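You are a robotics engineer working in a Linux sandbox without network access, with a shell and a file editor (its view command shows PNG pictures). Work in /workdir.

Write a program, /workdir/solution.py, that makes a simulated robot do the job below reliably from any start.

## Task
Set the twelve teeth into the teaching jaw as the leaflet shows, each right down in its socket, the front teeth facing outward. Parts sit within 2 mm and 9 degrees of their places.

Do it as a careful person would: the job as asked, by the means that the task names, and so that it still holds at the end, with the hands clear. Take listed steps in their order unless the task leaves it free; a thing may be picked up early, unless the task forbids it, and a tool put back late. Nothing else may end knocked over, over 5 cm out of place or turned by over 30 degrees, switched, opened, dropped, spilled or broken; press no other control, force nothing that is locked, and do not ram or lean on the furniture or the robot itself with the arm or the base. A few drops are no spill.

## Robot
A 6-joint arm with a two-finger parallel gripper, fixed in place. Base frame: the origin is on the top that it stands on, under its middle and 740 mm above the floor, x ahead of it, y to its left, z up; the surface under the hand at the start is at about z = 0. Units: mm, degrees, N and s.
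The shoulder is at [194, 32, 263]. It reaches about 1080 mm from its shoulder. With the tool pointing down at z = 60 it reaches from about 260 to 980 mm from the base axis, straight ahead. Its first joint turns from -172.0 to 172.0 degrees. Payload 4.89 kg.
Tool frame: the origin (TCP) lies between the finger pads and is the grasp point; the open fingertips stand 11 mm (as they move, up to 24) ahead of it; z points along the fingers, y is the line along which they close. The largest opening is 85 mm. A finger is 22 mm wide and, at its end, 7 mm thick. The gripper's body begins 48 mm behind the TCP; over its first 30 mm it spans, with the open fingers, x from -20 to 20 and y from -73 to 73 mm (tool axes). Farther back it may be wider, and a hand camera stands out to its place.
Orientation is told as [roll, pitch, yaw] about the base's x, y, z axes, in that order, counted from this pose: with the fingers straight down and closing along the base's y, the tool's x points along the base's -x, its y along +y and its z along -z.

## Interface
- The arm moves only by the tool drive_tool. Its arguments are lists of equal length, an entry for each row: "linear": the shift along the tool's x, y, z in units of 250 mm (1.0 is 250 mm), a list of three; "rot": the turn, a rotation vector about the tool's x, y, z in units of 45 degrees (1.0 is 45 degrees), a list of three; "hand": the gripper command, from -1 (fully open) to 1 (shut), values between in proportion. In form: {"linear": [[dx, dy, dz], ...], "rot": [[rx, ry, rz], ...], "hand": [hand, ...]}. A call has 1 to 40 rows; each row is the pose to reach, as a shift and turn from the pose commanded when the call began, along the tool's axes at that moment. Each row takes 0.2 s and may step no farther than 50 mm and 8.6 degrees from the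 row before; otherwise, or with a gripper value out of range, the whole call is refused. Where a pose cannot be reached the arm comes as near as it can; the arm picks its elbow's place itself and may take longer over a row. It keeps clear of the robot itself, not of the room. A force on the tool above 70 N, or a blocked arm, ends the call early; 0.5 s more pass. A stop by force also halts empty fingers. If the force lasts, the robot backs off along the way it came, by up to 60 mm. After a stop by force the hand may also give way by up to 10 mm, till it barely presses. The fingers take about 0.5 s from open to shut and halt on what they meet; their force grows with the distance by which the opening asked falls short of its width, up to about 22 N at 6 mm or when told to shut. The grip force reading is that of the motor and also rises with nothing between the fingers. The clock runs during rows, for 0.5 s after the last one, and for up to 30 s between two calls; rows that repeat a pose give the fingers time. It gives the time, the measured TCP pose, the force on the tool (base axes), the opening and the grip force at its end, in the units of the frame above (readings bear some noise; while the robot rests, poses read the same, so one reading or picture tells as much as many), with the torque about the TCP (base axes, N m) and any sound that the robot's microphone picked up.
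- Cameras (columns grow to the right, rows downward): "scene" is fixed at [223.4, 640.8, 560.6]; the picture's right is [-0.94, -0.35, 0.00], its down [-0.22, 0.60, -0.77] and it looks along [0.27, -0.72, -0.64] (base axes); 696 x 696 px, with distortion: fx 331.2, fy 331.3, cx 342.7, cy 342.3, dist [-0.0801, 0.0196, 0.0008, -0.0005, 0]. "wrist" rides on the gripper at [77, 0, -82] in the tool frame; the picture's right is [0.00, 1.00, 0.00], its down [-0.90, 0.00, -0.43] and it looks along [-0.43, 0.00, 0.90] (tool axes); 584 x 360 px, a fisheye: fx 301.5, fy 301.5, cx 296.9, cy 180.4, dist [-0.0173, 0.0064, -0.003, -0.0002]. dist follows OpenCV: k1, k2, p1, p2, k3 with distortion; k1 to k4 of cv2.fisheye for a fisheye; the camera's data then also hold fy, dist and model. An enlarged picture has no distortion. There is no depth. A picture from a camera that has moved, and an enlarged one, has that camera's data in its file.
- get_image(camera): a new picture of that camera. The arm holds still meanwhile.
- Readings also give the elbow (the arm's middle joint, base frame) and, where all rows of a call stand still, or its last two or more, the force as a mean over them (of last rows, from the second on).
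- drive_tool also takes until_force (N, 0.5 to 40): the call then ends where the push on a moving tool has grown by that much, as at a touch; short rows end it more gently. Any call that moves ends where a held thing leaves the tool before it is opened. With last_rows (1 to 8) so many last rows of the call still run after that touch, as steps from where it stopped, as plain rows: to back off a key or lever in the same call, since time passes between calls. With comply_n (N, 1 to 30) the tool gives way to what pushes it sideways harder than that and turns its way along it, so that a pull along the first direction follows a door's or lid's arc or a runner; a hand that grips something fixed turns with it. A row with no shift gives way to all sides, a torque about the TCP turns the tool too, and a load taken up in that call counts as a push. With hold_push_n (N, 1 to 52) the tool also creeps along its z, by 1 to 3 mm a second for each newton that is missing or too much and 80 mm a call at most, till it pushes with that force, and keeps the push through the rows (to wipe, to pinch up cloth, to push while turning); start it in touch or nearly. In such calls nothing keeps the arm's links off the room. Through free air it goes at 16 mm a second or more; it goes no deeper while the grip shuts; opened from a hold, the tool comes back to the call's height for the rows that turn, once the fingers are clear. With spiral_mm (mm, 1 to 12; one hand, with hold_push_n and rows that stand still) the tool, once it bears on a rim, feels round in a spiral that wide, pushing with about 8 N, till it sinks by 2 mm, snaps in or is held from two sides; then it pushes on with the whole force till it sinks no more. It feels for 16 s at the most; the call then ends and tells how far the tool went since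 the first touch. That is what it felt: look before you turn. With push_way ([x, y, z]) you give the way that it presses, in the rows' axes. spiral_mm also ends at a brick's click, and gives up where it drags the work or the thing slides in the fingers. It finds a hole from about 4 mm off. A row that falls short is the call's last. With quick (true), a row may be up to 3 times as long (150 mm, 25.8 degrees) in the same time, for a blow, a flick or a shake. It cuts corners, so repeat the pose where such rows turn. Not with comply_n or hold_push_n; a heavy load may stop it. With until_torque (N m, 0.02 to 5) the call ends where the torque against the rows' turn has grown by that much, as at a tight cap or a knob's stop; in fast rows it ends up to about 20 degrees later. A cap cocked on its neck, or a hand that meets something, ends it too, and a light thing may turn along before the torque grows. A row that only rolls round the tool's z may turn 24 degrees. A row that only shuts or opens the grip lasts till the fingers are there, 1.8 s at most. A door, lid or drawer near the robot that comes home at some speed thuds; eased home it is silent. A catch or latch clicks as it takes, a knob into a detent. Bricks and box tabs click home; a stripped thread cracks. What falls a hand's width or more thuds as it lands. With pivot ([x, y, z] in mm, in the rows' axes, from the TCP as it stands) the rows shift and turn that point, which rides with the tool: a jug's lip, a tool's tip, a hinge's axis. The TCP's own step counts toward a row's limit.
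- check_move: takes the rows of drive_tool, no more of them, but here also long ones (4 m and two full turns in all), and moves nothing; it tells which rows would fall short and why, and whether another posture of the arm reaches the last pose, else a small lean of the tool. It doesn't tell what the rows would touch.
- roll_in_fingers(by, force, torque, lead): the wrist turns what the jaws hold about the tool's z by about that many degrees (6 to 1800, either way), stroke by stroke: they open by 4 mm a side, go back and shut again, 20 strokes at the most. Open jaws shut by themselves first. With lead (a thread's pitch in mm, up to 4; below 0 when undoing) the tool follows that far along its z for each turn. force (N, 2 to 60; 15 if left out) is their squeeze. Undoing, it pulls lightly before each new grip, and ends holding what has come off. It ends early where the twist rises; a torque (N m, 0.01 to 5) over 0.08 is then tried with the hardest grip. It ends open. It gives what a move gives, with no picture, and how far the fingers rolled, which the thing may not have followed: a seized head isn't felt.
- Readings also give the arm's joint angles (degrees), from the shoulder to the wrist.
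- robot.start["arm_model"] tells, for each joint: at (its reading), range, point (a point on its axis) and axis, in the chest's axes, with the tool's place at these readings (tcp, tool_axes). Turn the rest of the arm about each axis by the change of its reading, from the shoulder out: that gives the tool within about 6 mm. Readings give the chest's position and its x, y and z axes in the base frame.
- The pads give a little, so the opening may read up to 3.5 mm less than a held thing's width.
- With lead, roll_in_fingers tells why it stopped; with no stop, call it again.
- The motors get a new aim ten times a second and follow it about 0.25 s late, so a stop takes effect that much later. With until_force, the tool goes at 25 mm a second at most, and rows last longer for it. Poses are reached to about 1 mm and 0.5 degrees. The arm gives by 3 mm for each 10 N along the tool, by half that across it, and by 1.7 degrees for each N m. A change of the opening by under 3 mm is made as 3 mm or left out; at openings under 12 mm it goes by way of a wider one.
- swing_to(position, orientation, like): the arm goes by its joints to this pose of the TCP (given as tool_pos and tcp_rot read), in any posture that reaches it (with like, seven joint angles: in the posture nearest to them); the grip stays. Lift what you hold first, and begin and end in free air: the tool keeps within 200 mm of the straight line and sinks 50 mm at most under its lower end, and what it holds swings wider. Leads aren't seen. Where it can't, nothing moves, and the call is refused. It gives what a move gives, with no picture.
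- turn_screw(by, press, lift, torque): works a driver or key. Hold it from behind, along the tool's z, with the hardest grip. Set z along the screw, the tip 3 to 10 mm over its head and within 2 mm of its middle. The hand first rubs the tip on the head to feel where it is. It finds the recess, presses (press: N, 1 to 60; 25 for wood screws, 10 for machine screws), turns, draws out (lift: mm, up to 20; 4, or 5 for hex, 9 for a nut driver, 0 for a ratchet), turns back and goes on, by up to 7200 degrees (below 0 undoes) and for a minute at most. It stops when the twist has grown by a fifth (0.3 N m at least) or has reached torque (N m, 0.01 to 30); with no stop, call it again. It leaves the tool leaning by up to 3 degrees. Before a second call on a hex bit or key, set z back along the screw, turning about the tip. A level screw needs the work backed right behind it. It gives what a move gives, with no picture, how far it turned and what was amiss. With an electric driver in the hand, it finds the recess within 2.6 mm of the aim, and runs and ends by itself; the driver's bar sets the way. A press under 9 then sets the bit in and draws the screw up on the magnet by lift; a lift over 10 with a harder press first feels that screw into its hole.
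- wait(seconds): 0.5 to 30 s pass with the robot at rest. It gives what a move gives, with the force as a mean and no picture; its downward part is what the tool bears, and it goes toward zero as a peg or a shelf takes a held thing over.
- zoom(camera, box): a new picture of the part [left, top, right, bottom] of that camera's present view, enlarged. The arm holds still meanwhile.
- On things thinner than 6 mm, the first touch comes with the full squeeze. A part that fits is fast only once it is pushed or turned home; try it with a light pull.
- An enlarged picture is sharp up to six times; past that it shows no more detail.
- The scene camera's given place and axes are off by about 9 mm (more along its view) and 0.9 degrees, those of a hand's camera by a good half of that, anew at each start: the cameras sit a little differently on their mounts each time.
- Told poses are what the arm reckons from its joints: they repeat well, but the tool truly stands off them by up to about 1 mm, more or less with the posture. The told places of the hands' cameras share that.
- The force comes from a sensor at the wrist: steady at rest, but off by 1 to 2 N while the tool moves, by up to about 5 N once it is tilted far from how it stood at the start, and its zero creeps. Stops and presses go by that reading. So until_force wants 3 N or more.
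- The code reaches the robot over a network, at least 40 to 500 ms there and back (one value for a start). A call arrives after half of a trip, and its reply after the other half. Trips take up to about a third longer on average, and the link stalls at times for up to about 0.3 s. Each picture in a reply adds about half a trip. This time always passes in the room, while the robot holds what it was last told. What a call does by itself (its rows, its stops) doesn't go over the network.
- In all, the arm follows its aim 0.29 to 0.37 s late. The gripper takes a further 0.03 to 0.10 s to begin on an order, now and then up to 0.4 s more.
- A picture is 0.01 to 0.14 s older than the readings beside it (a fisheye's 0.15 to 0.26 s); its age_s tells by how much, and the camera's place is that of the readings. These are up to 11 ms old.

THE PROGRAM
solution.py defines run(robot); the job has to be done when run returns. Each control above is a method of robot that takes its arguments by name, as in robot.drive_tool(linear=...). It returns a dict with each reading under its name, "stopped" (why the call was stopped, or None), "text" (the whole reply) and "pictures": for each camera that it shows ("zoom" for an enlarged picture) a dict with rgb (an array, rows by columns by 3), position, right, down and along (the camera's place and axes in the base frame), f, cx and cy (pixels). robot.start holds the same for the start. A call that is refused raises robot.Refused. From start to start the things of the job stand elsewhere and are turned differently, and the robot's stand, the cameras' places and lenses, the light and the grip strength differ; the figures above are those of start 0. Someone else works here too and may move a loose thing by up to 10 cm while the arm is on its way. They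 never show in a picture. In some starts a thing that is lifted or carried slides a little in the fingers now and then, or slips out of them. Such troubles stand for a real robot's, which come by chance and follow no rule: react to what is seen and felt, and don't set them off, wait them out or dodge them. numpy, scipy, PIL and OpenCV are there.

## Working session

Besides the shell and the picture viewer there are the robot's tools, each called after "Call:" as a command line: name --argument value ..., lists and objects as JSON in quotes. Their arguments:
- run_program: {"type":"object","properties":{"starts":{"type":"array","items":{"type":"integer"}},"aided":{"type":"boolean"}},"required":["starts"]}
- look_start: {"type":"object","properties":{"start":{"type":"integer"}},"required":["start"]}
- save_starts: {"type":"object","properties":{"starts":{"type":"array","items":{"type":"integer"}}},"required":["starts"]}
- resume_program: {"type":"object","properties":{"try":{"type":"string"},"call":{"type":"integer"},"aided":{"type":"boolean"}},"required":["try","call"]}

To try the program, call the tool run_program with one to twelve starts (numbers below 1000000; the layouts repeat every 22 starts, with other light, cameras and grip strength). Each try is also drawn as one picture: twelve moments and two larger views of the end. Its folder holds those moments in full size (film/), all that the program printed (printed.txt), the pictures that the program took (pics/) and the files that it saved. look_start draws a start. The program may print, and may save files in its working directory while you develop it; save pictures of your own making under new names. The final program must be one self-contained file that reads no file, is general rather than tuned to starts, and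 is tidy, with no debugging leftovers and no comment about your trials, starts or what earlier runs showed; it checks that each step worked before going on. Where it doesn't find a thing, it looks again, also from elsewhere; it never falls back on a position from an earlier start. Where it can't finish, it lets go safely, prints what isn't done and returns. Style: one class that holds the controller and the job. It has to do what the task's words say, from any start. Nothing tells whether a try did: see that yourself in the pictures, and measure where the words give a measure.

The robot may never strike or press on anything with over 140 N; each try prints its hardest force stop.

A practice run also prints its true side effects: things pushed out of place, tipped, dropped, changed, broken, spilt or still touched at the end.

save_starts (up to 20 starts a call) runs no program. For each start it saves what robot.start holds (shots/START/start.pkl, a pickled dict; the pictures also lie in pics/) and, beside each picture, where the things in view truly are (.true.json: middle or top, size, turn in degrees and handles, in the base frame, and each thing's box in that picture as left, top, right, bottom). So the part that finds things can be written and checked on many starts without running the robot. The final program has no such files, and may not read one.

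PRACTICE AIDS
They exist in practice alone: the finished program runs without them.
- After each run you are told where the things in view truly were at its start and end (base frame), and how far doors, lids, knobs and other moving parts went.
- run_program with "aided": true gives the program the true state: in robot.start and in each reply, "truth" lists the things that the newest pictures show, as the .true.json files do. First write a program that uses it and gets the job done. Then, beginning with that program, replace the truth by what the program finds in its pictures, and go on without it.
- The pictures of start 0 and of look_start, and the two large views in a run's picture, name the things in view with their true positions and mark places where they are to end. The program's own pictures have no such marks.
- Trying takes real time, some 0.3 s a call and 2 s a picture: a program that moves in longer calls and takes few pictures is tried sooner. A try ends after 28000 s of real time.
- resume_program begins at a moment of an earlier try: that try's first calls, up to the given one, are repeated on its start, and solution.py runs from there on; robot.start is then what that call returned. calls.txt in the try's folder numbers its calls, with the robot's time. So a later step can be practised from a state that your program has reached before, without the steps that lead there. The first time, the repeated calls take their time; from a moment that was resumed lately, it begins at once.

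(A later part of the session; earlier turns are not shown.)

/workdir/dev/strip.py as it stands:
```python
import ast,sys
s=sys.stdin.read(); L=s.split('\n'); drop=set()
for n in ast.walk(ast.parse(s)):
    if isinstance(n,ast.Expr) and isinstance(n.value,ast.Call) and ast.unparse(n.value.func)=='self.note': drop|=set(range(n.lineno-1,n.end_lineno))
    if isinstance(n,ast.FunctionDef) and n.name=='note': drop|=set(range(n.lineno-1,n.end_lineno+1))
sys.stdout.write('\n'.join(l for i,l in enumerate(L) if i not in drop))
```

Call:
run_program --starts '[211,212,213,214,215,216,217,218,219,220,221,223]' --aided true

```text
start 211: the program ran to its end; ended at 2706 s after 934 calls; force stops 0; side effects: none; picture: runs/034_start211/film.png
truly, at the start (base frame, mm): teaching jaw middle [524.0, -269.0, 43.0], turned 177.0 degrees; model incisor middle [725.0, -416.0, 9.0], turned -39.0 degrees; model incisor middle [694.0, -366.0, 36.0], turned -21.0 degrees; model incisor middle [887.0, -242.0, 24.0], turned -67.0 degrees; model incisor middle [670.0, -149.0, 24.0], turned -72.0 degrees; model canine middle [167.0, -342.0, 27.0], turned -141.0 degrees; model canine middle [242.0, -361.0, 39.0], turned 89.0 degrees; model premolar middle [550.0, -394.0, 22.0], turned -104.0 degrees; model premolar middle [812.0, -197.0, 34.0], turned 142.0 degrees; model premolar middle [180.0, -241.0, 14.0], turned -175.0 degrees; model premolar middle [142.0, -296.0, 22.0], turned 101.0 degrees; model molar middle [883.0, -306.0, 22.0], turned 83.0 degrees; model molar middle [339.0, -388.0, 22.0], turned -163.0 degrees; tooth board middle [524.0, -272.0, 14.0], turned 177.0 degrees
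truly, at the end (base frame, mm): teaching jaw middle [524.0, -269.0, 43.0], turned 177.0 degrees; model incisor middle [501.0, -213.0, 54.0], turned -140.0 degrees; model incisor middle [554.0, -216.0, 54.0], turned 134.0 degrees; model incisor middle [518.0, -205.0, 54.0], turned -169.0 degrees; model incisor middle [538.0, -206.0, 54.0], turned 164.0 degrees; model canine middle [566.0, -233.0, 57.0], turned 120.0 degrees; model canine middle [487.0, -229.0, 57.0], turned -124.0 degrees; model premolar middle [465.0, -270.0, 52.0], turned -113.0 degrees; model premolar middle [582.0, -277.0, 52.0], turned 107.0 degrees; model premolar middle [575.0, -255.0, 52.0], turned 110.0 degrees; model premolar middle [475.0, -249.0, 52.0], turned -117.0 degrees; model molar middle [455.0, -298.0, 52.0], turned -110.0 degrees; model molar middle [589.0, -305.0, 52.0], turned -77.0 degrees; tooth board middle [524.0, -272.0, 14.0], turned 177.0 degrees; leaflet middle [519.0, -541.0, 133.0], turned 174.0 degrees
Trouble: the arm stopped on its way: stopped in row 10: the held thing left the tool; the commanded pose is no
cpu 190 seated 12

start 212: the program ran to its end; ended at 2261 s after 784 calls; force stops 0; side effects: none; picture: runs/034_start212/film.png
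truly, at the start (base frame, mm): teaching jaw middle [470.0, -355.0, 43.0], turned -166.0 degrees; model incisor middle [844.0, -293.0, 24.0], turned -84.0 degrees; model incisor middle [810.0, -431.0, 24.0], turned 56.0 degrees; model incisor middle [778.0, -241.0, 24.0], turned -115.0 degrees; model incisor middle [696.0, -255.0, 36.0], turned 111.0 degrees; model canine middle [250.0, -151.0, 27.0], turned -23.0 degrees; model canine middle [115.0, -357.0, 27.0], turned -5.0 degrees; model premolar middle [302.0, -328.0, 34.0], turned 171.0 degrees; model premolar middle [596.0, -205.0, 22.0], turned -56.0 degrees; model premolar middle [402.0, -186.0, 22.0], turned -103.0 degrees; model premolar middle [177.0, -377.0, 34.0], turned 71.0 degrees; model molar middle [741.0, -557.0, 22.0], turned -172.0 degrees; model molar middle [119.0, -281.0, 22.0], turned 121.0 degrees; tooth board middle [473.0, -319.0, 14.0], turned 171.0 degrees; leaflet middle [397.0, -607.0, 133.0], turned 172.0 degrees
truly, at the end (base frame, mm): teaching jaw middle [470.0, -355.0, 43.0], turned -166.0 degrees; model incisor middle [464.0, -290.0, 54.0], turned -178.0 degrees; model incisor middle [431.0, -308.0, 54.0], turned -124.0 degrees; model incisor middle [445.0, -295.0, 54.0], turned -152.0 degrees; model incisor middle [482.0, -295.0, 54.0], turned 152.0 degrees; model canine middle [499.0, -308.0, 57.0], turned 136.0 degrees; model canine middle [422.0, -328.0, 57.0], turned -107.0 degrees; model premolar middle [514.0, -325.0, 52.0], turned -52.0 degrees; model premolar middle [417.0, -350.0, 52.0], turned 81.0 degrees; model premolar middle [528.0, -345.0, 52.0], turned -56.0 degrees; model premolar middle [415.0, -374.0, 52.0], turned 85.0 degrees; model molar middle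 [413.0, -403.0, 52.0], turned 88.0 degrees; model molar middle [-36.0, -226.0, 13.0], turned 79.0 degrees; leaflet middle [397.0, -607.0, 133.0], turned 172.0 degrees; tooth board middle [473.0, -319.0, 14.0], turned 171.0 degrees
Trouble: the fingers did not close on the molar as planned.
Trouble: there is no free way for the arm.
Trouble: the arm stopped on its way: stopped in row 11: the held thing left the tool; the commanded pose is no
Not done, not right in their sockets: molar.
cpu 302 seated 11

start 213: the program ran to its end; ended at 1029 s after 405 calls; force stops 0; side effects: none; picture: runs/034_start213/film.png
truly, at the start (base frame, mm): teaching jaw middle [474.0, -257.0, 43.0], turned -20.0 degrees; model incisor middle [730.0, -273.0, 36.0], turned -110.0 degrees; model incisor middle [599.0, -432.0, 36.0], turned -64.0 degrees; model incisor middle [838.0, -281.0, 24.0], turned 174.0 degrees; model incisor middle [849.0, -350.0, 24.0], turned 152.0 degrees; model canine middle [267.0, -156.0, 27.0], turned -105.0 degrees; model canine middle [176.0, -359.0, 39.0], turned 168.0 degrees; model premolar middle [283.0, -204.0, 34.0], turned 52.0 degrees; model premolar middle [643.0, -216.0, 22.0], turned 111.0 degrees; model premolar middle [323.0, -408.0, 34.0], turned 158.0 degrees; model premolar middle [157.0, -400.0, 22.0], turned 92.0 degrees; model molar middle [710.0, -457.0, 34.0], turned 86.0 degrees; model molar middle [98.0, -293.0, 22.0], turned -104.0 degrees; leaflet middle [497.0, -590.0, 133.0], turned 169.0 degrees; tooth board middle [472.0, -322.0, 14.0], turned 171.0 degrees
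truly, at the end (base frame, mm): teaching jaw middle [474.0, -257.0, 43.0], turned -20.0 degrees; model incisor middle [461.0, -320.0, 54.0], turned -5.0 degrees; model incisor middle [430.0, -299.0, 54.0], turned -63.0 degrees; model incisor middle [443.0, -314.0, 54.0], turned -33.0 degrees; model incisor middle [480.0, -318.0, 54.0], turned 23.0 degrees; model canine middle [424.0, -279.0, 57.0], turned -78.0 degrees; model canine middle [498.0, -306.0, 57.0], turned 39.0 degrees; model premolar middle [420.0, -232.0, 52.0], turned -90.0 degrees; model premolar middle [421.0, -256.0, 52.0], turned -86.0 degrees; model premolar middle [516.0, -290.0, 52.0], turned 47.0 degrees; model premolar middle [531.0, -273.0, 52.0], turned -129.0 degrees; model molar middle [548.0, -249.0, 52.0], turned -125.0 degrees; model molar middle [421.0, -203.0, 52.0], turned -94.0 degrees; tooth board middle [472.0, -322.0, 14.0], turned 171.0 degrees
cpu 49 seated 12

start 214: the program ran to its end; ended at 1242 s after 475 calls; force stops 0; side effects: none; picture: runs/034_start214/film.png
truly, at the start (base frame, mm): teaching jaw middle [526.0, -104.0, 43.0], turned 178.0 degrees; model incisor middle [906.0, -219.0, 24.0], turned -15.0 degrees; model incisor middle [788.0, -248.0, 36.0], turned 84.0 degrees; model incisor middle [688.0, -23.0, 6.0], turned -112.0 degrees; model incisor middle [789.0, -45.0, 24.0], turned -112.0 degrees; model canine middle [506.0, -348.0, 27.0], turned 59.0 degrees; model canine middle [561.0, -264.0, 39.0], turned -132.0 degrees; model premolar middle [606.0, -295.0, 22.0], turned 16.0 degrees; model premolar middle [673.0, -246.0, 34.0], turned 99.0 degrees; model premolar middle [331.0, -319.0, 22.0], turned 62.0 degrees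; model premolar middle [169.0, -336.0, 22.0], turned 73.0 degrees; model molar middle [856.0, -72.0, 34.0], turned -129.0 degrees; model molar middle [251.0, -303.0, 34.0], turned -100.0 degrees; tooth board middle [534.0, -179.0, 14.0], turned -176.0 degrees; leaflet middle [556.0, -493.0, 133.0], turned -176.0 degrees
truly, at the end (base frame, mm): teaching jaw middle [526.0, -104.0, 43.0], turned 178.0 degrees; model incisor middle [554.0, -50.0, 54.0], turned 135.0 degrees; model incisor middle [538.0, -40.0, 54.0], turned 163.0 degrees; model incisor middle [501.0, -48.0, 54.0], turned -139.0 degrees; model incisor middle [518.0, -40.0, 54.0], turned -170.0 degrees; model canine middle [567.0, -68.0, 57.0], turned 120.0 degrees; model canine middle [488.0, -65.0, 57.0], turned -123.0 degrees; model premolar middle [467.0, -106.0, 52.0], turned 69.0 degrees; model premolar middle [576.0, -88.0, 52.0], turned -68.0 degrees; model premolar middle [476.0, -85.0, 52.0], turned 64.0 degrees; model premolar middle [584.0, -110.0, 52.0], turned 107.0 degrees; model molar middle [592.0, -139.0, 52.0], turned -76.0 degrees; model molar middle [457.0, -134.0, 52.0], turned 72.0 degrees; tooth board middle [534.0, -179.0, 14.0], turned -176.0 degrees
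Trouble: the arm stopped on its way: stopped in row 8: the held thing left the tool; the commanded pose is now
cpu 196 seated 12

start 215: the program ran to its end; ended at 3059 s after 1055 calls; force stops 0; side effects: arch premolar on the floor; picture: runs/034_start215/film.png
truly, at the start (base frame, mm): teaching jaw middle [461.0, -459.0, 43.0], turned 118.0 degrees; model incisor middle [601.0, -689.0, 8.0], turned -57.0 degrees; model incisor middle [358.0, -720.0, 36.0], turned 97.0 degrees; model incisor middle [340.0, -622.0, 36.0], turned 51.0 degrees; model incisor middle [435.0, -801.0, 24.0], turned 101.0 degrees; model canine middle [206.0, -124.0, 27.0], turned -20.0 degrees; model canine middle [274.0, -368.0, 39.0], turned -73.0 degrees; model premolar middle [264.0, -201.0, 35.0], turned 54.0 degrees; model premolar middle [504.0, -804.0, 8.0], turned -106.0 degrees; model premolar middle [257.0, -388.0, 10.0], turned 45.0 degrees; model premolar middle [251.0, -252.0, 35.0], turned 106.0 degrees; model molar middle [544.0, -635.0, 34.0], turned 2.0 degrees; model molar middle [449.0, -182.0, 34.0], turned 89.0 degrees
truly, at the end (base frame, mm): teaching jaw middle [461.0, -459.0, 43.0], turned 118.0 degrees; model incisor middle [496.0, -410.0, 54.0], turned 162.0 degrees; model incisor middle [512.0, -420.0, 54.0], turned 132.0 degrees; model incisor middle [522.0, -456.0, 54.0], turned 75.0 degrees; model incisor middle [522.0, -437.0, 54.0], turned 105.0 degrees; model canine middle [513.0, -476.0, 57.0], turned 60.0 degrees; model canine middle [475.0, -406.0, 57.0], turned 177.0 degrees; model premolar middle [484.0, -513.0, 53.0], turned 48.0 degrees; model premolar middle [429.0, -409.0, 53.0], turned -171.0 degrees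; model premolar middle [452.0, -407.0, 53.0], turned -175.0 degrees; model molar middle [464.0, -534.0, 52.0], turned 44.0 degrees; model molar middle [400.0, -415.0, 52.0], turned 11.0 degrees; leaflet middle [138.0, -471.0, 133.0], turned 104.0 degrees; tooth board middle [406.0, -462.0, 14.0], turned 104.0 degrees
Trouble: the arm stopped on its way: stopped in row 11: the held thing left the tool; the commanded pose is no
Trouble: the arm stopped on its way: stopped in row 8: the held thing left the tool; the commanded pose is now
Trouble: the arm stopped on its way: stopped in row 9: the held thing left the tool; the commanded pose is now
Not done, not right in their sockets: premolar.
cpu 130 seated 11

start 216: the program ran to its end; ended at 1231 s after 480 calls; force stops 0; side effects: none; picture: runs/034_start216/film.png
truly, at the start (base frame, mm): teaching jaw middle [143.0, 580.0, 43.0], turned 143.0 degrees; model incisor middle [-50.0, 502.0, 24.0], turned -11.0 degrees; model incisor middle [107.0, 269.0, 24.0], turned 2.0 degrees; model incisor middle [60.0, 450.0, 36.0], turned 93.0 degrees; model incisor middle [10.0, 193.0, 24.0], turned -85.0 degrees; model canine middle [113.0, 755.0, 9.0], turned 5.0 degrees; model canine middle [322.0, 574.0, 27.0], turned -62.0 degrees; model premolar middle [369.0, 720.0, 34.0], turned -60.0 degrees; model premolar middle [-150.0, 374.0, 8.0], turned -37.0 degrees; model premolar middle [285.0, 837.0, 34.0], turned -143.0 degrees; model premolar middle [95.0, 348.0, 34.0], turned -15.0 degrees; model molar middle [-49.0, 418.0, 34.0], turned 10.0 degrees; model molar middle [192.0, 862.0, 14.0], turned -32.0 degrees; leaflet middle [-137.0, 664.0, 133.0], turned 52.0 degrees; tooth board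 middle [136.0, 538.0, 14.0], turned 54.0 degrees
truly, at the end (base frame, mm): teaching jaw middle [143.0, 580.0, 43.0], turned 143.0 degrees; model incisor middle [189.0, 626.0, 54.0], turned 129.0 degrees; model incisor middle [174.0, 637.0, 54.0], turned 158.0 degrees; model incisor middle [155.0, 640.0, 54.0], turned -174.0 degrees; model incisor middle [198.0, 608.0, 54.0], turned 100.0 degrees; model canine middle [198.0, 587.0, 57.0], turned 83.0 degrees; model canine middle [135.0, 635.0, 57.0], turned -158.0 degrees; model premolar middle [188.0, 542.0, 52.0], turned -108.0 degrees; model premolar middle [194.0, 564.0, 52.0], turned -102.0 degrees; model premolar middle [114.0, 625.0, 52.0], turned -151.0 degrees; model premolar middle [94.0, 612.0, 52.0], turned -146.0 degrees; model molar middle [70.0, 595.0, 52.0], turned -143.0 degrees; model molar middle [178.0, 514.0, 52.0], turned -111.0 degrees; tooth board middle [136.0, 538.0, 14.0], turned 54.0 degrees; leaflet middle [-137.0, 664.0, 133.0], turned 52.0 degrees
cpu 109 seated 12

start 217: the program ran to its end; ended at 1223 s after 478 calls; force stops 0; side effects: none; picture: runs/034_start217/film.png
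truly, at the start (base frame, mm): teaching jaw middle [324.0, -475.0, 43.0], turned 100.0 degrees; model incisor middle [367.0, -846.0, 24.0], turned -173.0 degrees; model incisor middle [250.0, -688.0, 36.0], turned -168.0 degrees; model incisor middle [326.0, -816.0, 24.0], turned 101.0 degrees; model incisor middle [498.0, -686.0, 6.0], turned -82.0 degrees; model canine middle [174.0, -195.0, 39.0], turned 44.0 degrees; model canine middle [443.0, -394.0, 27.0], turned 107.0 degrees; model premolar middle [182.0, -132.0, 22.0], turned 136.0 degrees; model premolar middle [470.0, -566.0, 22.0], turned 174.0 degrees; model premolar middle [180.0, -417.0, 22.0], turned 83.0 degrees; model premolar middle [150.0, -263.0, 22.0], turned -109.0 degrees; model molar middle [455.0, -659.0, 34.0], turned -81.0 degrees; model molar middle [401.0, -178.0, 22.0], turned 128.0 degrees; tooth board middle [322.0, -475.0, 14.0], turned 100.0 degrees; leaflet middle [50.0, -570.0, 133.0], turned 104.0 degrees
truly, at the end (base frame, mm): teaching jaw middle [325.0, -475.0, 43.0], turned 100.0 degrees; model incisor middle [383.0, -491.0, 54.0], turned 57.0 degrees; model incisor middle [389.0, -473.0, 54.0], turned 88.0 degrees; model incisor middle [386.0, -454.0, 54.0], turned 114.0 degrees; model incisor middle [373.0, -439.0, 54.0], turned 144.0 degrees; model canine middle [369.0, -507.0, 57.0], turned 41.0 degrees; model canine middle [355.0, -430.0, 57.0], turned 159.0 degrees; model premolar middle [310.0, -418.0, 52.0], turned -9.0 degrees; model premolar middle [351.0, -521.0, 52.0], turned 34.0 degrees; model premolar middle [333.0, -422.0, 52.0], turned -14.0 degrees; model premolar middle [331.0, -533.0, 52.0], turned -150.0 degrees; model molar middle [305.0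, -547.0, 52.0], turned -154.0 degrees; model molar middle [280.0, -414.0, 52.0], turned -6.0 degrees; tooth board middle [322.0, -475.0, 14.0], turned 100.0 degrees; leaflet middle [50.0, -570.0, 133.0], turned 104.0 degrees
cpu 68 seated 12

start 218: the program ran to its end; ended at 1133 s after 432 calls; force stops 0; side effects: none; picture: runs/034_start218/film.png
truly, at the start (base frame, mm): teaching jaw middle [443.0, -385.0, 43.0], turned -20.0 degrees; model incisor middle [440.0, -520.0, 24.0], turned 75.0 degrees; model incisor middle [765.0, -505.0, 24.0], turned 27.0 degrees; model incisor middle [818.0, -473.0, 24.0], turned -65.0 degrees; model incisor middle [662.0, -324.0, 24.0], turned 143.0 degrees; model canine middle [295.0, -275.0, 39.0], turned -163.0 degrees; model canine middle [193.0, -506.0, 10.0], turned -11.0 degrees; model premolar middle [273.0, -394.0, 34.0], turned 166.0 degrees; model premolar middle [802.0, -533.0, 22.0], turned 31.0 degrees; model premolar middle [96.0, -328.0, 22.0], turned -130.0 degrees; model premolar middle [267.0, -449.0, 34.0], turned -5.0 degrees; model molar middle [686.0, -322.0, 13.0], turned 156.0 degrees; model molar middle [248.0, -241.0, 34.0], turned -60.0 degrees; leaflet middle [422.0, -686.0, 133.0], turned 171.0 degrees; tooth board middle [443.0, -399.0, 14.0], turned 166.0 degrees
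truly, at the end (base frame, mm): teaching jaw middle [443.0, -385.0, 43.0], turned -20.0 degrees; model incisor middle [412.0, -441.0, 54.0], turned -34.0 degrees; model incisor middle [430.0, -449.0, 54.0], turned -7.0 degrees; model incisor middle [400.0, -427.0, 54.0], turned -64.0 degrees; model incisor middle [449.0, -445.0, 54.0], turned 22.0 degrees; model canine middle [467.0, -434.0, 57.0], turned 38.0 degrees; model canine middle [393.0, -407.0, 57.0], turned -78.0 degrees; model premolar middle [390.0, -384.0, 52.0], turned -87.0 degrees; model premolar middle [499.0, -401.0, 52.0], turned 50.0 degrees; model premolar middle [390.0, -360.0, 52.0], turned -91.0 degrees; model premolar middle [484.0, -418.0, 52.0], turned 46.0 degrees; model molar middle [391.0, -331.0, 52.0], turned -94.0 degrees; model molar middle [518.0, -378.0, 52.0], turned -127.0 degrees; tooth board middle [443.0, -399.0, 14.0], turned 166.0 degrees
cpu 45 seated 12

start 219: the program ran to its end; ended at 1149 s after 434 calls; force stops 0; side effects: none; picture: runs/034_start219/film.png
truly, at the start (base frame, mm): teaching jaw middle [504.0, -232.0, 43.0], turned 125.0 degrees; model incisor middle [849.0, -302.0, 24.0], turned 81.0 degrees; model incisor middle [805.0, -437.0, 24.0], turned -91.0 degrees; model incisor middle [809.0, -195.0, 24.0], turned -129.0 degrees; model incisor middle [744.0, -445.0, 24.0], turned -174.0 degrees; model canine middle [292.0, -195.0, 39.0], turned 50.0 degrees; model canine middle [276.0, -374.0, 39.0], turned -17.0 degrees; model premolar middle [238.0, -420.0, 22.0], turned -38.0 degrees; model premolar middle [495.0, -426.0, 22.0], turned 42.0 degrees; model premolar middle [378.0, -416.0, 22.0], turned -165.0 degrees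; model premolar middle [165.0, -310.0, 34.0], turned 141.0 degrees; model molar middle [858.0, -321.0, 14.0], turned -173.0 degrees; model molar middle [108.0, -385.0, 14.0], turned -159.0 degrees; leaflet middle [426.0, -563.0, 133.0], turned 178.0 degrees; tooth board middle [495.0, -300.0, 14.0], turned 176.0 degrees
truly, at the end (base frame, mm): teaching jaw middle [504.0, -232.0, 43.0], turned 125.0 degrees; model incisor middle [563.0, -222.0, 54.0], turned 83.0 degrees; model incisor middle [551.0, -187.0, 54.0], turned 139.0 degrees; model incisor middle [562.0, -203.0, 54.0], turned 111.0 degrees; model incisor middle [533.0, -179.0, 54.0], turned 169.0 degrees; model canine middle [558.0, -243.0, 57.0], turned 68.0 degrees; model canine middle [512.0, -178.0, 57.0], turned -177.0 degrees; model premolar middle [535.0, -282.0, 52.0], turned -125.0 degrees; model premolar middle [466.0, -186.0, 52.0], turned 16.0 degrees; model premolar middle [547.0, -262.0, 52.0], turned 59.0 degrees; model premolar middle [489.0, -181.0, 52.0], turned 11.0 degrees; model molar middle [517.0, -306.0, 52.0], turned -129.0 degrees; model molar middle [438.0, -195.0, 52.0], turned 18.0 degrees; tooth board middle [495.0, -300.0, 14.0], turned 176.0 degrees; leaflet middle [426.0, -563.0, 133.0], turned 178.0 degrees
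cpu 46 seated 12

start 220: the program ran to its end; ended at 1610 s after 614 calls; force stops 0; side effects: none; picture: runs/034_start220/film.png
truly, at the start (base frame, mm): teaching jaw middle [587.0, -146.0, 43.0], turned -166.0 degrees; model incisor middle [751.0, -189.0, 36.0], turned -64.0 degrees; model incisor middle [939.0, -183.0, 24.0], turned 95.0 degrees; model incisor middle [904.0, 49.0, 24.0], turned -58.0 degrees; model incisor middle [938.0, -117.0, 24.0], turned -146.0 degrees; model canine middle [277.0, -133.0, 39.0], turned 179.0 degrees; model canine middle [441.0, -30.0, 9.0], turned 62.0 degrees; model premolar middle [575.0, 6.0, 22.0], turned 80.0 degrees; model premolar middle [799.0, -3.0, 34.0], turned 135.0 degrees; model premolar middle [366.0, -314.0, 34.0], turned -121.0 degrees; model premolar middle [171.0, -233.0, 8.0], turned 173.0 degrees; model molar middle [793.0, -230.0, 22.0], turned -177.0 degrees; model molar middle [448.0, -293.0, 34.0], turned -29.0 degrees; tooth board middle [588.0, -149.0, 14.0], turned -166.0 degrees
truly, at the end (base frame, mm): teaching jaw middle [587.0, -146.0, 43.0], turned -166.0 degrees; model incisor middle [599.0, -86.0, 54.0], turned 151.0 degrees; model incisor middle [580.0, -81.0, 54.0], turned 179.0 degrees; model incisor middle [547.0, -100.0, 54.0], turned -123.0 degrees; model incisor middle [562.0, -86.0, 54.0], turned -153.0 degrees; model canine middle [616.0, -99.0, 57.0], turned 136.0 degrees; model canine middle [539.0, -119.0, 57.0], turned -106.0 degrees; model premolar middle [531.0, -165.0, 52.0], turned -95.0 degrees; model premolar middle [534.0, -141.0, 52.0], turned -99.0 degrees; model premolar middle [645.0, -135.0, 52.0], turned 124.0 degrees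; model premolar middle [631.0, -117.0, 52.0], turned 128.0 degrees; model molar middle [660.0, -160.0, 52.0], turned 121.0 degrees; model molar middle [529.0, -194.0, 52.0], turned -92.0 degrees; tooth board middle [588.0, -149.0, 14.0], turned -166.0 degrees; leaflet middle [699.0, -396.0, 133.0], turned -164.0 degrees
Trouble: the arm stopped on its way: stopped in row 12: the held thing left the tool; the commanded pose is no
Trouble: there is no free way for the arm.
Trouble: the arm stopped on its way: stopped in row 10: the held thing left the tool; the commanded pose is no
Trouble: the arm stopped on its way: stopped in row 10: the held thing left the tool; the commanded pose is no
Trouble: the arm stopped on its way: stopped in row 20: the held thing left the tool; the commanded pose is no
cpu 181 seated 12

start 221: the program ran to its end; ended at 1133 s after 442 calls; force stops 0; side effects: none; picture: runs/034_start221/film.png
truly, at the start (base frame, mm): teaching jaw middle [427.0, -299.0, 43.0], turned 171.0 degrees; model incisor middle [804.0, -435.0, 24.0], turned -107.0 degrees; model incisor middle [697.0, -430.0, 36.0], turned 146.0 degrees; model incisor middle [744.0, -266.0, 36.0], turned -74.0 degrees; model incisor middle [644.0, -209.0, 24.0], turned -70.0 degrees; model canine middle [81.0, -292.0, 27.0], turned -122.0 degrees; model canine middle [338.0, -414.0, 27.0], turned 3.0 degrees; model premolar middle [200.0, -180.0, 34.0], turned 23.0 degrees; model premolar middle [831.0, -332.0, 22.0], turned -100.0 degrees; model premolar middle [142.0, -370.0, 34.0], turned 104.0 degrees; model premolar middle [255.0, -199.0, 34.0], turned -151.0 degrees; model molar middle [561.0, -150.0, 22.0], turned -11.0 degrees;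 model molar middle [238.0, -407.0, 17.0], turned -36.0 degrees; leaflet middle [421.0, -559.0, 133.0], turned 169.0 degrees; tooth board middle [426.0, -302.0, 14.0], turned 171.0 degrees
truly, at the end (base frame, mm): teaching jaw middle [427.0, -299.0, 43.0], turned 171.0 degrees; model incisor middle [461.0, -249.0, 54.0], turned 128.0 degrees; model incisor middle [446.0, -237.0, 54.0], turned 159.0 degrees; model incisor middle [426.0, -234.0, 54.0], turned -173.0 degrees; model incisor middle [408.0, -241.0, 54.0], turned -145.0 degrees; model canine middle [471.0, -267.0, 57.0], turned 113.0 degrees; model canine middle [393.0, -256.0, 57.0], turned -129.0 degrees; model premolar middle [484.0, -312.0, 52.0], turned -79.0 degrees; model premolar middle [379.0, -274.0, 52.0], turned -122.0 degrees; model premolar middle [368.0, -294.0, 52.0], turned -118.0 degrees; model premolar middle [479.0, -289.0, 52.0], turned -75.0 degrees; model molar middle [355.0, -321.0, 52.0], turned -115.0 degrees; model molar middle [489.0, -341.0, 52.0], turned -83.0 degrees; tooth board middle [426.0, -302.0, 14.0], turned 171.0 degrees; leaflet middle [421.0, -559.0, 133.0], turned 169.0 degrees
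cpu 92 seated 12

start 223: the program ran to its end; ended at 1300 s after 495 calls; force stops 0; side effects: none; picture: runs/034_start223/film.png
truly, at the start (base frame, mm): teaching jaw middle [203.0, -466.0, 43.0], turned -72.0 degrees; model incisor middle [168.0, -269.0, 36.0], turned -84.0 degrees; model incisor middle [401.0, -366.0, 24.0], turned 34.0 degrees; model incisor middle [351.0, -233.0, 36.0], turned 172.0 degrees; model incisor middle [337.0, -279.0, 36.0], turned 0.0 degrees; model canine middle [407.0, -705.0, 9.0], turned -72.0 degrees; model canine middle [322.0, -834.0, 27.0], turned -44.0 degrees; model premolar middle [371.0, -419.0, 34.0], turned -177.0 degrees; model premolar middle [172.0, -231.0, 34.0], turned -80.0 degrees; model premolar middle [404.0, -540.0, 22.0], turned -133.0 degrees; model premolar middle [138.0, -665.0, 8.0], turned -106.0 degrees; model molar middle [169.0, -88.0, 13.0], turned 34.0 degrees; model molar middle [395.0, -767.0, 22.0], turned 0.0 degrees; tooth board middle [263.0, -459.0, 14.0], turned -89.0 degrees; leaflet middle [544.0, -543.0, 133.0], turned -91.0 degrees
truly, at the end (base frame, mm): teaching jaw middle [203.0, -466.0, 43.0], turned -72.0 degrees; model incisor middle [160.0, -508.0, 54.0], turned -28.0 degrees; model incisor middle [139.0, -477.0, 54.0], turned -85.0 degrees; model incisor middle [146.0, -495.0, 54.0], turned -59.0 degrees; model incisor middle [143.0, -457.0, 54.0], turned -115.0 degrees; model canine middle [155.0, -440.0, 57.0], turned -131.0 degrees; model canine middle [180.0, -515.0, 57.0], turned -13.0 degrees; model premolar middle [226.0, -521.0, 52.0], turned -1.0 degrees; model premolar middle [171.0, -423.0, 52.0], turned -138.0 degrees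; model premolar middle [189.0, -409.0, 52.0], turned 37.0 degrees; model premolar middle [202.0, -519.0, 52.0], turned -6.0 degrees; model molar middle [213.0, -392.0, 52.0], turned -146.0 degrees; model molar middle [255.0, -520.0, 52.0], turned 3.0 degrees; tooth board middle [263.0, -459.0, 14.0], turned -89.0 degrees; leaflet middle [544.0, -543.0, 133.0], turned -91.0 degrees
Trouble: the arm stopped on its way: stopped in row 13: the held thing left the tool; the commanded pose is no
cpu 133 seated 12
```

```bash
cd /workdir && python3 dev/sum.py 034
```

```text
== 034_start211 calls 935 found 35 plans m12 m12 p10 p10 pT107 p16 p52 c16 c16 i20 i21 i23 iT147 iT100 i24 ih97 i24
   221 held 0.80 0.80 89.00 (1.15 0.65 2.71) (-0.30 -1.58 3.34)
   388 nudge (754.23 -406.64 30.95) (721.34 -418.61 30.95) 0.00
   408 nudge (732.59 -406.23 32.94) (699.70 -418.20 32.94) 30.00
   429 nudge (704.73 -425.21 26.53) (664.73 -425.21 26.53) 0.00
   448 nudge (677.18 -412.85 27.42) (639.59 -426.53 27.42) 15.00
   467 nudge (648.49 -434.67 26.41) (615.60 -422.70 26.41) 30.00
   487 nudge (622.12 -429.18 27.17) (592.99 -418.58 27.17) 30.00
   507 nudge (598.70 -420.88 26.51) (567.70 -420.88 26.51) 30.00
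   526 nudge (574.76 -426.64 26.52) (545.63 -416.04 26.52) 30.00
   545 nudge (552.67 -424.53 26.53) (523.54 -413.93 26.53) 30.00
   564 nudge (530.76 -422.86 26.71) (501.63 -412.26 26.71) 30.00
   583 nudge (507.99 -420.50 26.73) (478.86 -409.90 26.73) 30.00
   602 nudge (486.46 -418.55 26.81) (457.33 -407.94 26.81) 30.00
   621 nudge (406.72 -404.16 26.81) (437.72 -404.16 26.81) 30.00
   640 nudge (480.87 -427.84 28.68) (475.49 -397.31 28.68) 30.00
   659 nudge (482.27 -394.65 26.22) (453.14 -405.26 26.22) 30.00
   678 nudge (458.99 -403.92 26.73) (435.24 -423.84 26.73) 30.00
   698 nudge (389.25 -394.32 26.60) (418.38 -404.93 26.60) 30.00
   716 nudge (412.08 -416.70 28.53) (438.89 -394.20 28.53) 30.00
   734 nudge (468.44 -419.53 26.44) (452.94 -392.68 26.44) 30.00
   762 nudge (459.55 -418.42 26.50) (430.42 -407.82 26.50) 30.00
   781 nudge (379.26 -403.69 26.92) (410.26 -403.69 26.92) 30.00
   799 nudge (407.46 -413.67 33.18) (431.21 -393.74 33.18) 30.00
   857 check 0.86 (0.86 0.86) (0.94 0.01 1.12) (-0.16 0.41 -1.05)
   864 PRINT Trouble: the arm stopped on its way: stopped in row 10: the held thing left the tool; the commanded pose is now the measured one.
   own: 12 seated, worst 0.6 mm 2.3 deg; truth worst 1.5 mm tilt 2 yaw 2 jaw z 50.0
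== 034_start212 calls 785 found 28 plans mT169 m23 mH71 mh171 mH75 m12 p10 p10 p10 p10 c16 c48 i20 i21 i23 i23 i23
   179 grip 0.00 30.40 (0.84 0.34) (0.30 1.10 1.00)
   181 PRINT Trouble: the fingers did not close on the molar as planned.
   202 PRINT Trouble: there is no free way for the arm.
   243 PRINT Trouble: the arm stopped on its way: stopped in row 11: the held thing left the tool; the commanded pose is now the measured one.
   784 PRINT Not done, not right in their sockets: molar.
   own: 11 seated, worst 0.4 mm 1.5 deg; truth worst 28.7 mm tilt 0 yaw 4 jaw z 49.9
== 034_start213 calls 406 found 12 plans m12 mH55 m12 p10 p16 p10 p10 c16 c52 i20 i20 i24 i21
   own: 12 seated, worst 0.6 mm 2.0 deg; truth worst 1.1 mm tilt 0 yaw 2 jaw z 50.2
== 034_start214 calls 476 found 13 plans m12 m12 p10 p10 p10 p10 c16 c16 i20 i21 i22 ih110 i24 iT172 iH101 i24
   168 sink (0.98 0.25 8.22) stopped in row 14: the force o (0.60 0.40 0.80)
   388 PRINT Trouble: the arm stopped on its way: stopped in row 8: the held thing left the tool; the commanded pose is now the measured one.
   436 hole 0.87 56.00 (-0.35 -1.47 -0.00)
   own: 12 seated, worst 0.6 mm 1.6 deg; truth worst 1.5 mm tilt 0 yaw 2 jaw z 50.0
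== 034_start215 calls 1056 found 21 plans m12 m12 m72 p29 p11 pT92 pT143 p54 p56 cH51 pT154 pH79 p10 ch56 c16 c16 iT160 i33 i21 i40 i25 i57
   178 PRINT Trouble: the arm stopped on its way: stopped in row 11: the held thing left the tool; the commanded pose is now the measured one.
   247 PRINT Trouble: the arm stopped on its way: stopped in row 8: the held thing left the tool; the commanded pose is now the measured one.
   324 sink (-0.55 -0.26 7.43) stopped in row 14: the force o (1.00 -0.80 0.70)
   340 PRINT Trouble: the arm stopped on its way: stopped in row 9: the held thing left the tool; the commanded pose is now the measured one.
   445 check 0.80 (0.77 0.82) (-0.30 0.45 1.21) (-3.18 -0.06 -3.31)
   746 check 0.84 (0.80 0.85 0.87 0.84) (-0.08 -0.99 0.43) (5.60 0.14 0.54)
   1055 PRINT Not done, not right in their sockets: premolar.
   own: 11 seated, worst 0.6 mm 1.9 deg; truth worst 23.4 mm tilt 0 yaw 8 jaw z 50.4
== 034_start216 calls 481 found 12 plans mT75 m12 m12 pT92 p10 p10 p10 p65 cT111 c16 ch76 c16 i33 ih63 i21 i23 i25
   167 check 0.82 (0.96 0.70) (-1.92 -1.81 0.43) (-0.26 -1.01 -0.06)
   318 check 0.85 (0.85 0.84) (-0.73 0.60 1.38) (-0.24 -0.31 1.16)
   own: 12 seated, worst 0.7 mm 1.5 deg; truth worst 1.1 mm tilt 0 yaw 2 jaw z 50.2
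== 034_start217 calls 479 found 12 plans m12 m12 p24 p47 p14 p10 cH79 c16 c16 iT96 i20 i20 i23 i23
   own: 12 seated, worst 0.6 mm 1.3 deg; truth worst 1.0 mm tilt 0 yaw 1 jaw z 50.0
== 034_start218 calls 433 found 12 plans m17 mH81 m12 p18 p43 p10 p10 cT99 c16 c16 i20 i23 i22 i22
   160 grip 30.00 30.40 (1.07 0.19) (-0.90 8.70 27.20)
   own: 12 seated, worst 0.7 mm 1.3 deg; truth worst 1.0 mm tilt 0 yaw 1 jaw z 50.2
== 034_start219 calls 435 found 12 plans mT80 mT144 m45 m45 p10 p10 p10 p10 c16 c22 i20 i21 i22 i25
   own: 12 seated, worst 0.6 mm 1.6 deg; truth worst 1.5 mm tilt 0 yaw 2 jaw z 50.2
== 034_start220 calls 615 found 17 plans m12 m12 mT76 m45 p10 p10 p10 p64 c40 ch91 ch98 c16 i20 i20 i20 i22 iT101 i25 iT112 ih100 i25
   160 PRINT Trouble: the arm stopped on its way: stopped in row 12: the held thing left the tool; the commanded pose is now the measured one.
   242 jaw 0.90 122.00 (0.54 -0.86 -0.00) -0.07
   282 jaw 0.91 169.00 (0.20 -1.16 -0.00) -0.03
   305 sink (0.03 0.15 7.49) stopped in row 14: the force o (-2.10 -1.40 2.50)
   318 grip 21.20 21.15 (0.38 0.21) (-0.10 1.20 8.70)
   341 PRINT Trouble: there is no free way for the arm.
   437 PRINT Trouble: the arm stopped on its way: stopped in row 10: the held thing left the tool; the commanded pose is now the measured one.
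   506 held 0.55 0.55 81.00 (0.03 0.28 -0.08) (0.60 -0.06 0.14)
   521 PRINT Trouble: the arm stopped on its way: stopped in row 10: the held thing left the tool; the commanded pose is now the measured one.
   548 PRINT Trouble: the arm stopped on its way: stopped in row 20: the held thing left the tool; the commanded pose is now the measured one.
   603 jaw 0.55 78.00 (-0.06 -0.26 0.00) 0.12
   own: 12 seated, worst 0.7 mm 1.8 deg; truth worst 1.4 mm tilt 0 yaw 3 jaw z 50.0
== 034_start221 calls 443 found 12 plans m12 mT110 m45 p10 p56 p12 p35 p10 c29 cH92 c36 i20 i21 i23 i24
   242 check 0.76 (0.65 0.81) (1.35 0.56 0.24) (-0.12 4.03 -0.89)
   own: 12 seated, worst 0.6 mm 2.4 deg; truth worst 0.9 mm tilt 0 yaw 3 jaw z 50.2
== 034_start223 calls 496 found 13 plans m12 mT165 mH73 m12 p10 p10 p33 pH145 p10 cT124 c16 cH105 c16 i20 i21 i22 i40
   192 check 0.76 (0.68 0.84) (-0.21 1.17 0.52) (-1.33 1.06 -0.54)
   333 PRINT Trouble: the arm stopped on its way: stopped in row 13: the held thing left the tool; the commanded pose is now the measured one.
   own: 12 seated, worst 1.0 mm 3.1 deg; truth worst 1.1 mm tilt 0 yaw 1 jaw z 50.4
```

```bash
cd /workdir && ls && cat mk.sh && wc -l src/*.py
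```

```text
__pycache__
dev
hold.png
keep
m1.png
m2.png
m3.png
m4.png
m5.png
mk.sh
ov.py
pics
runs
shots
solution.py
src
start0
#!/bin/sh
cd /workdir
if [ "$1" = final ]; then cat src/a_* src/b_* src/c_* | python3 dev/strip.py > solution.py; else cat src/a_* src/b_* src/c_* dev/hook.py > solution.py; fi
python3 -m py_compile solution.py && wc -l solution.py
  546 src/a_geometry.py
  338 src/b_vision.py
  916 src/c_job.py
 1800 total
```

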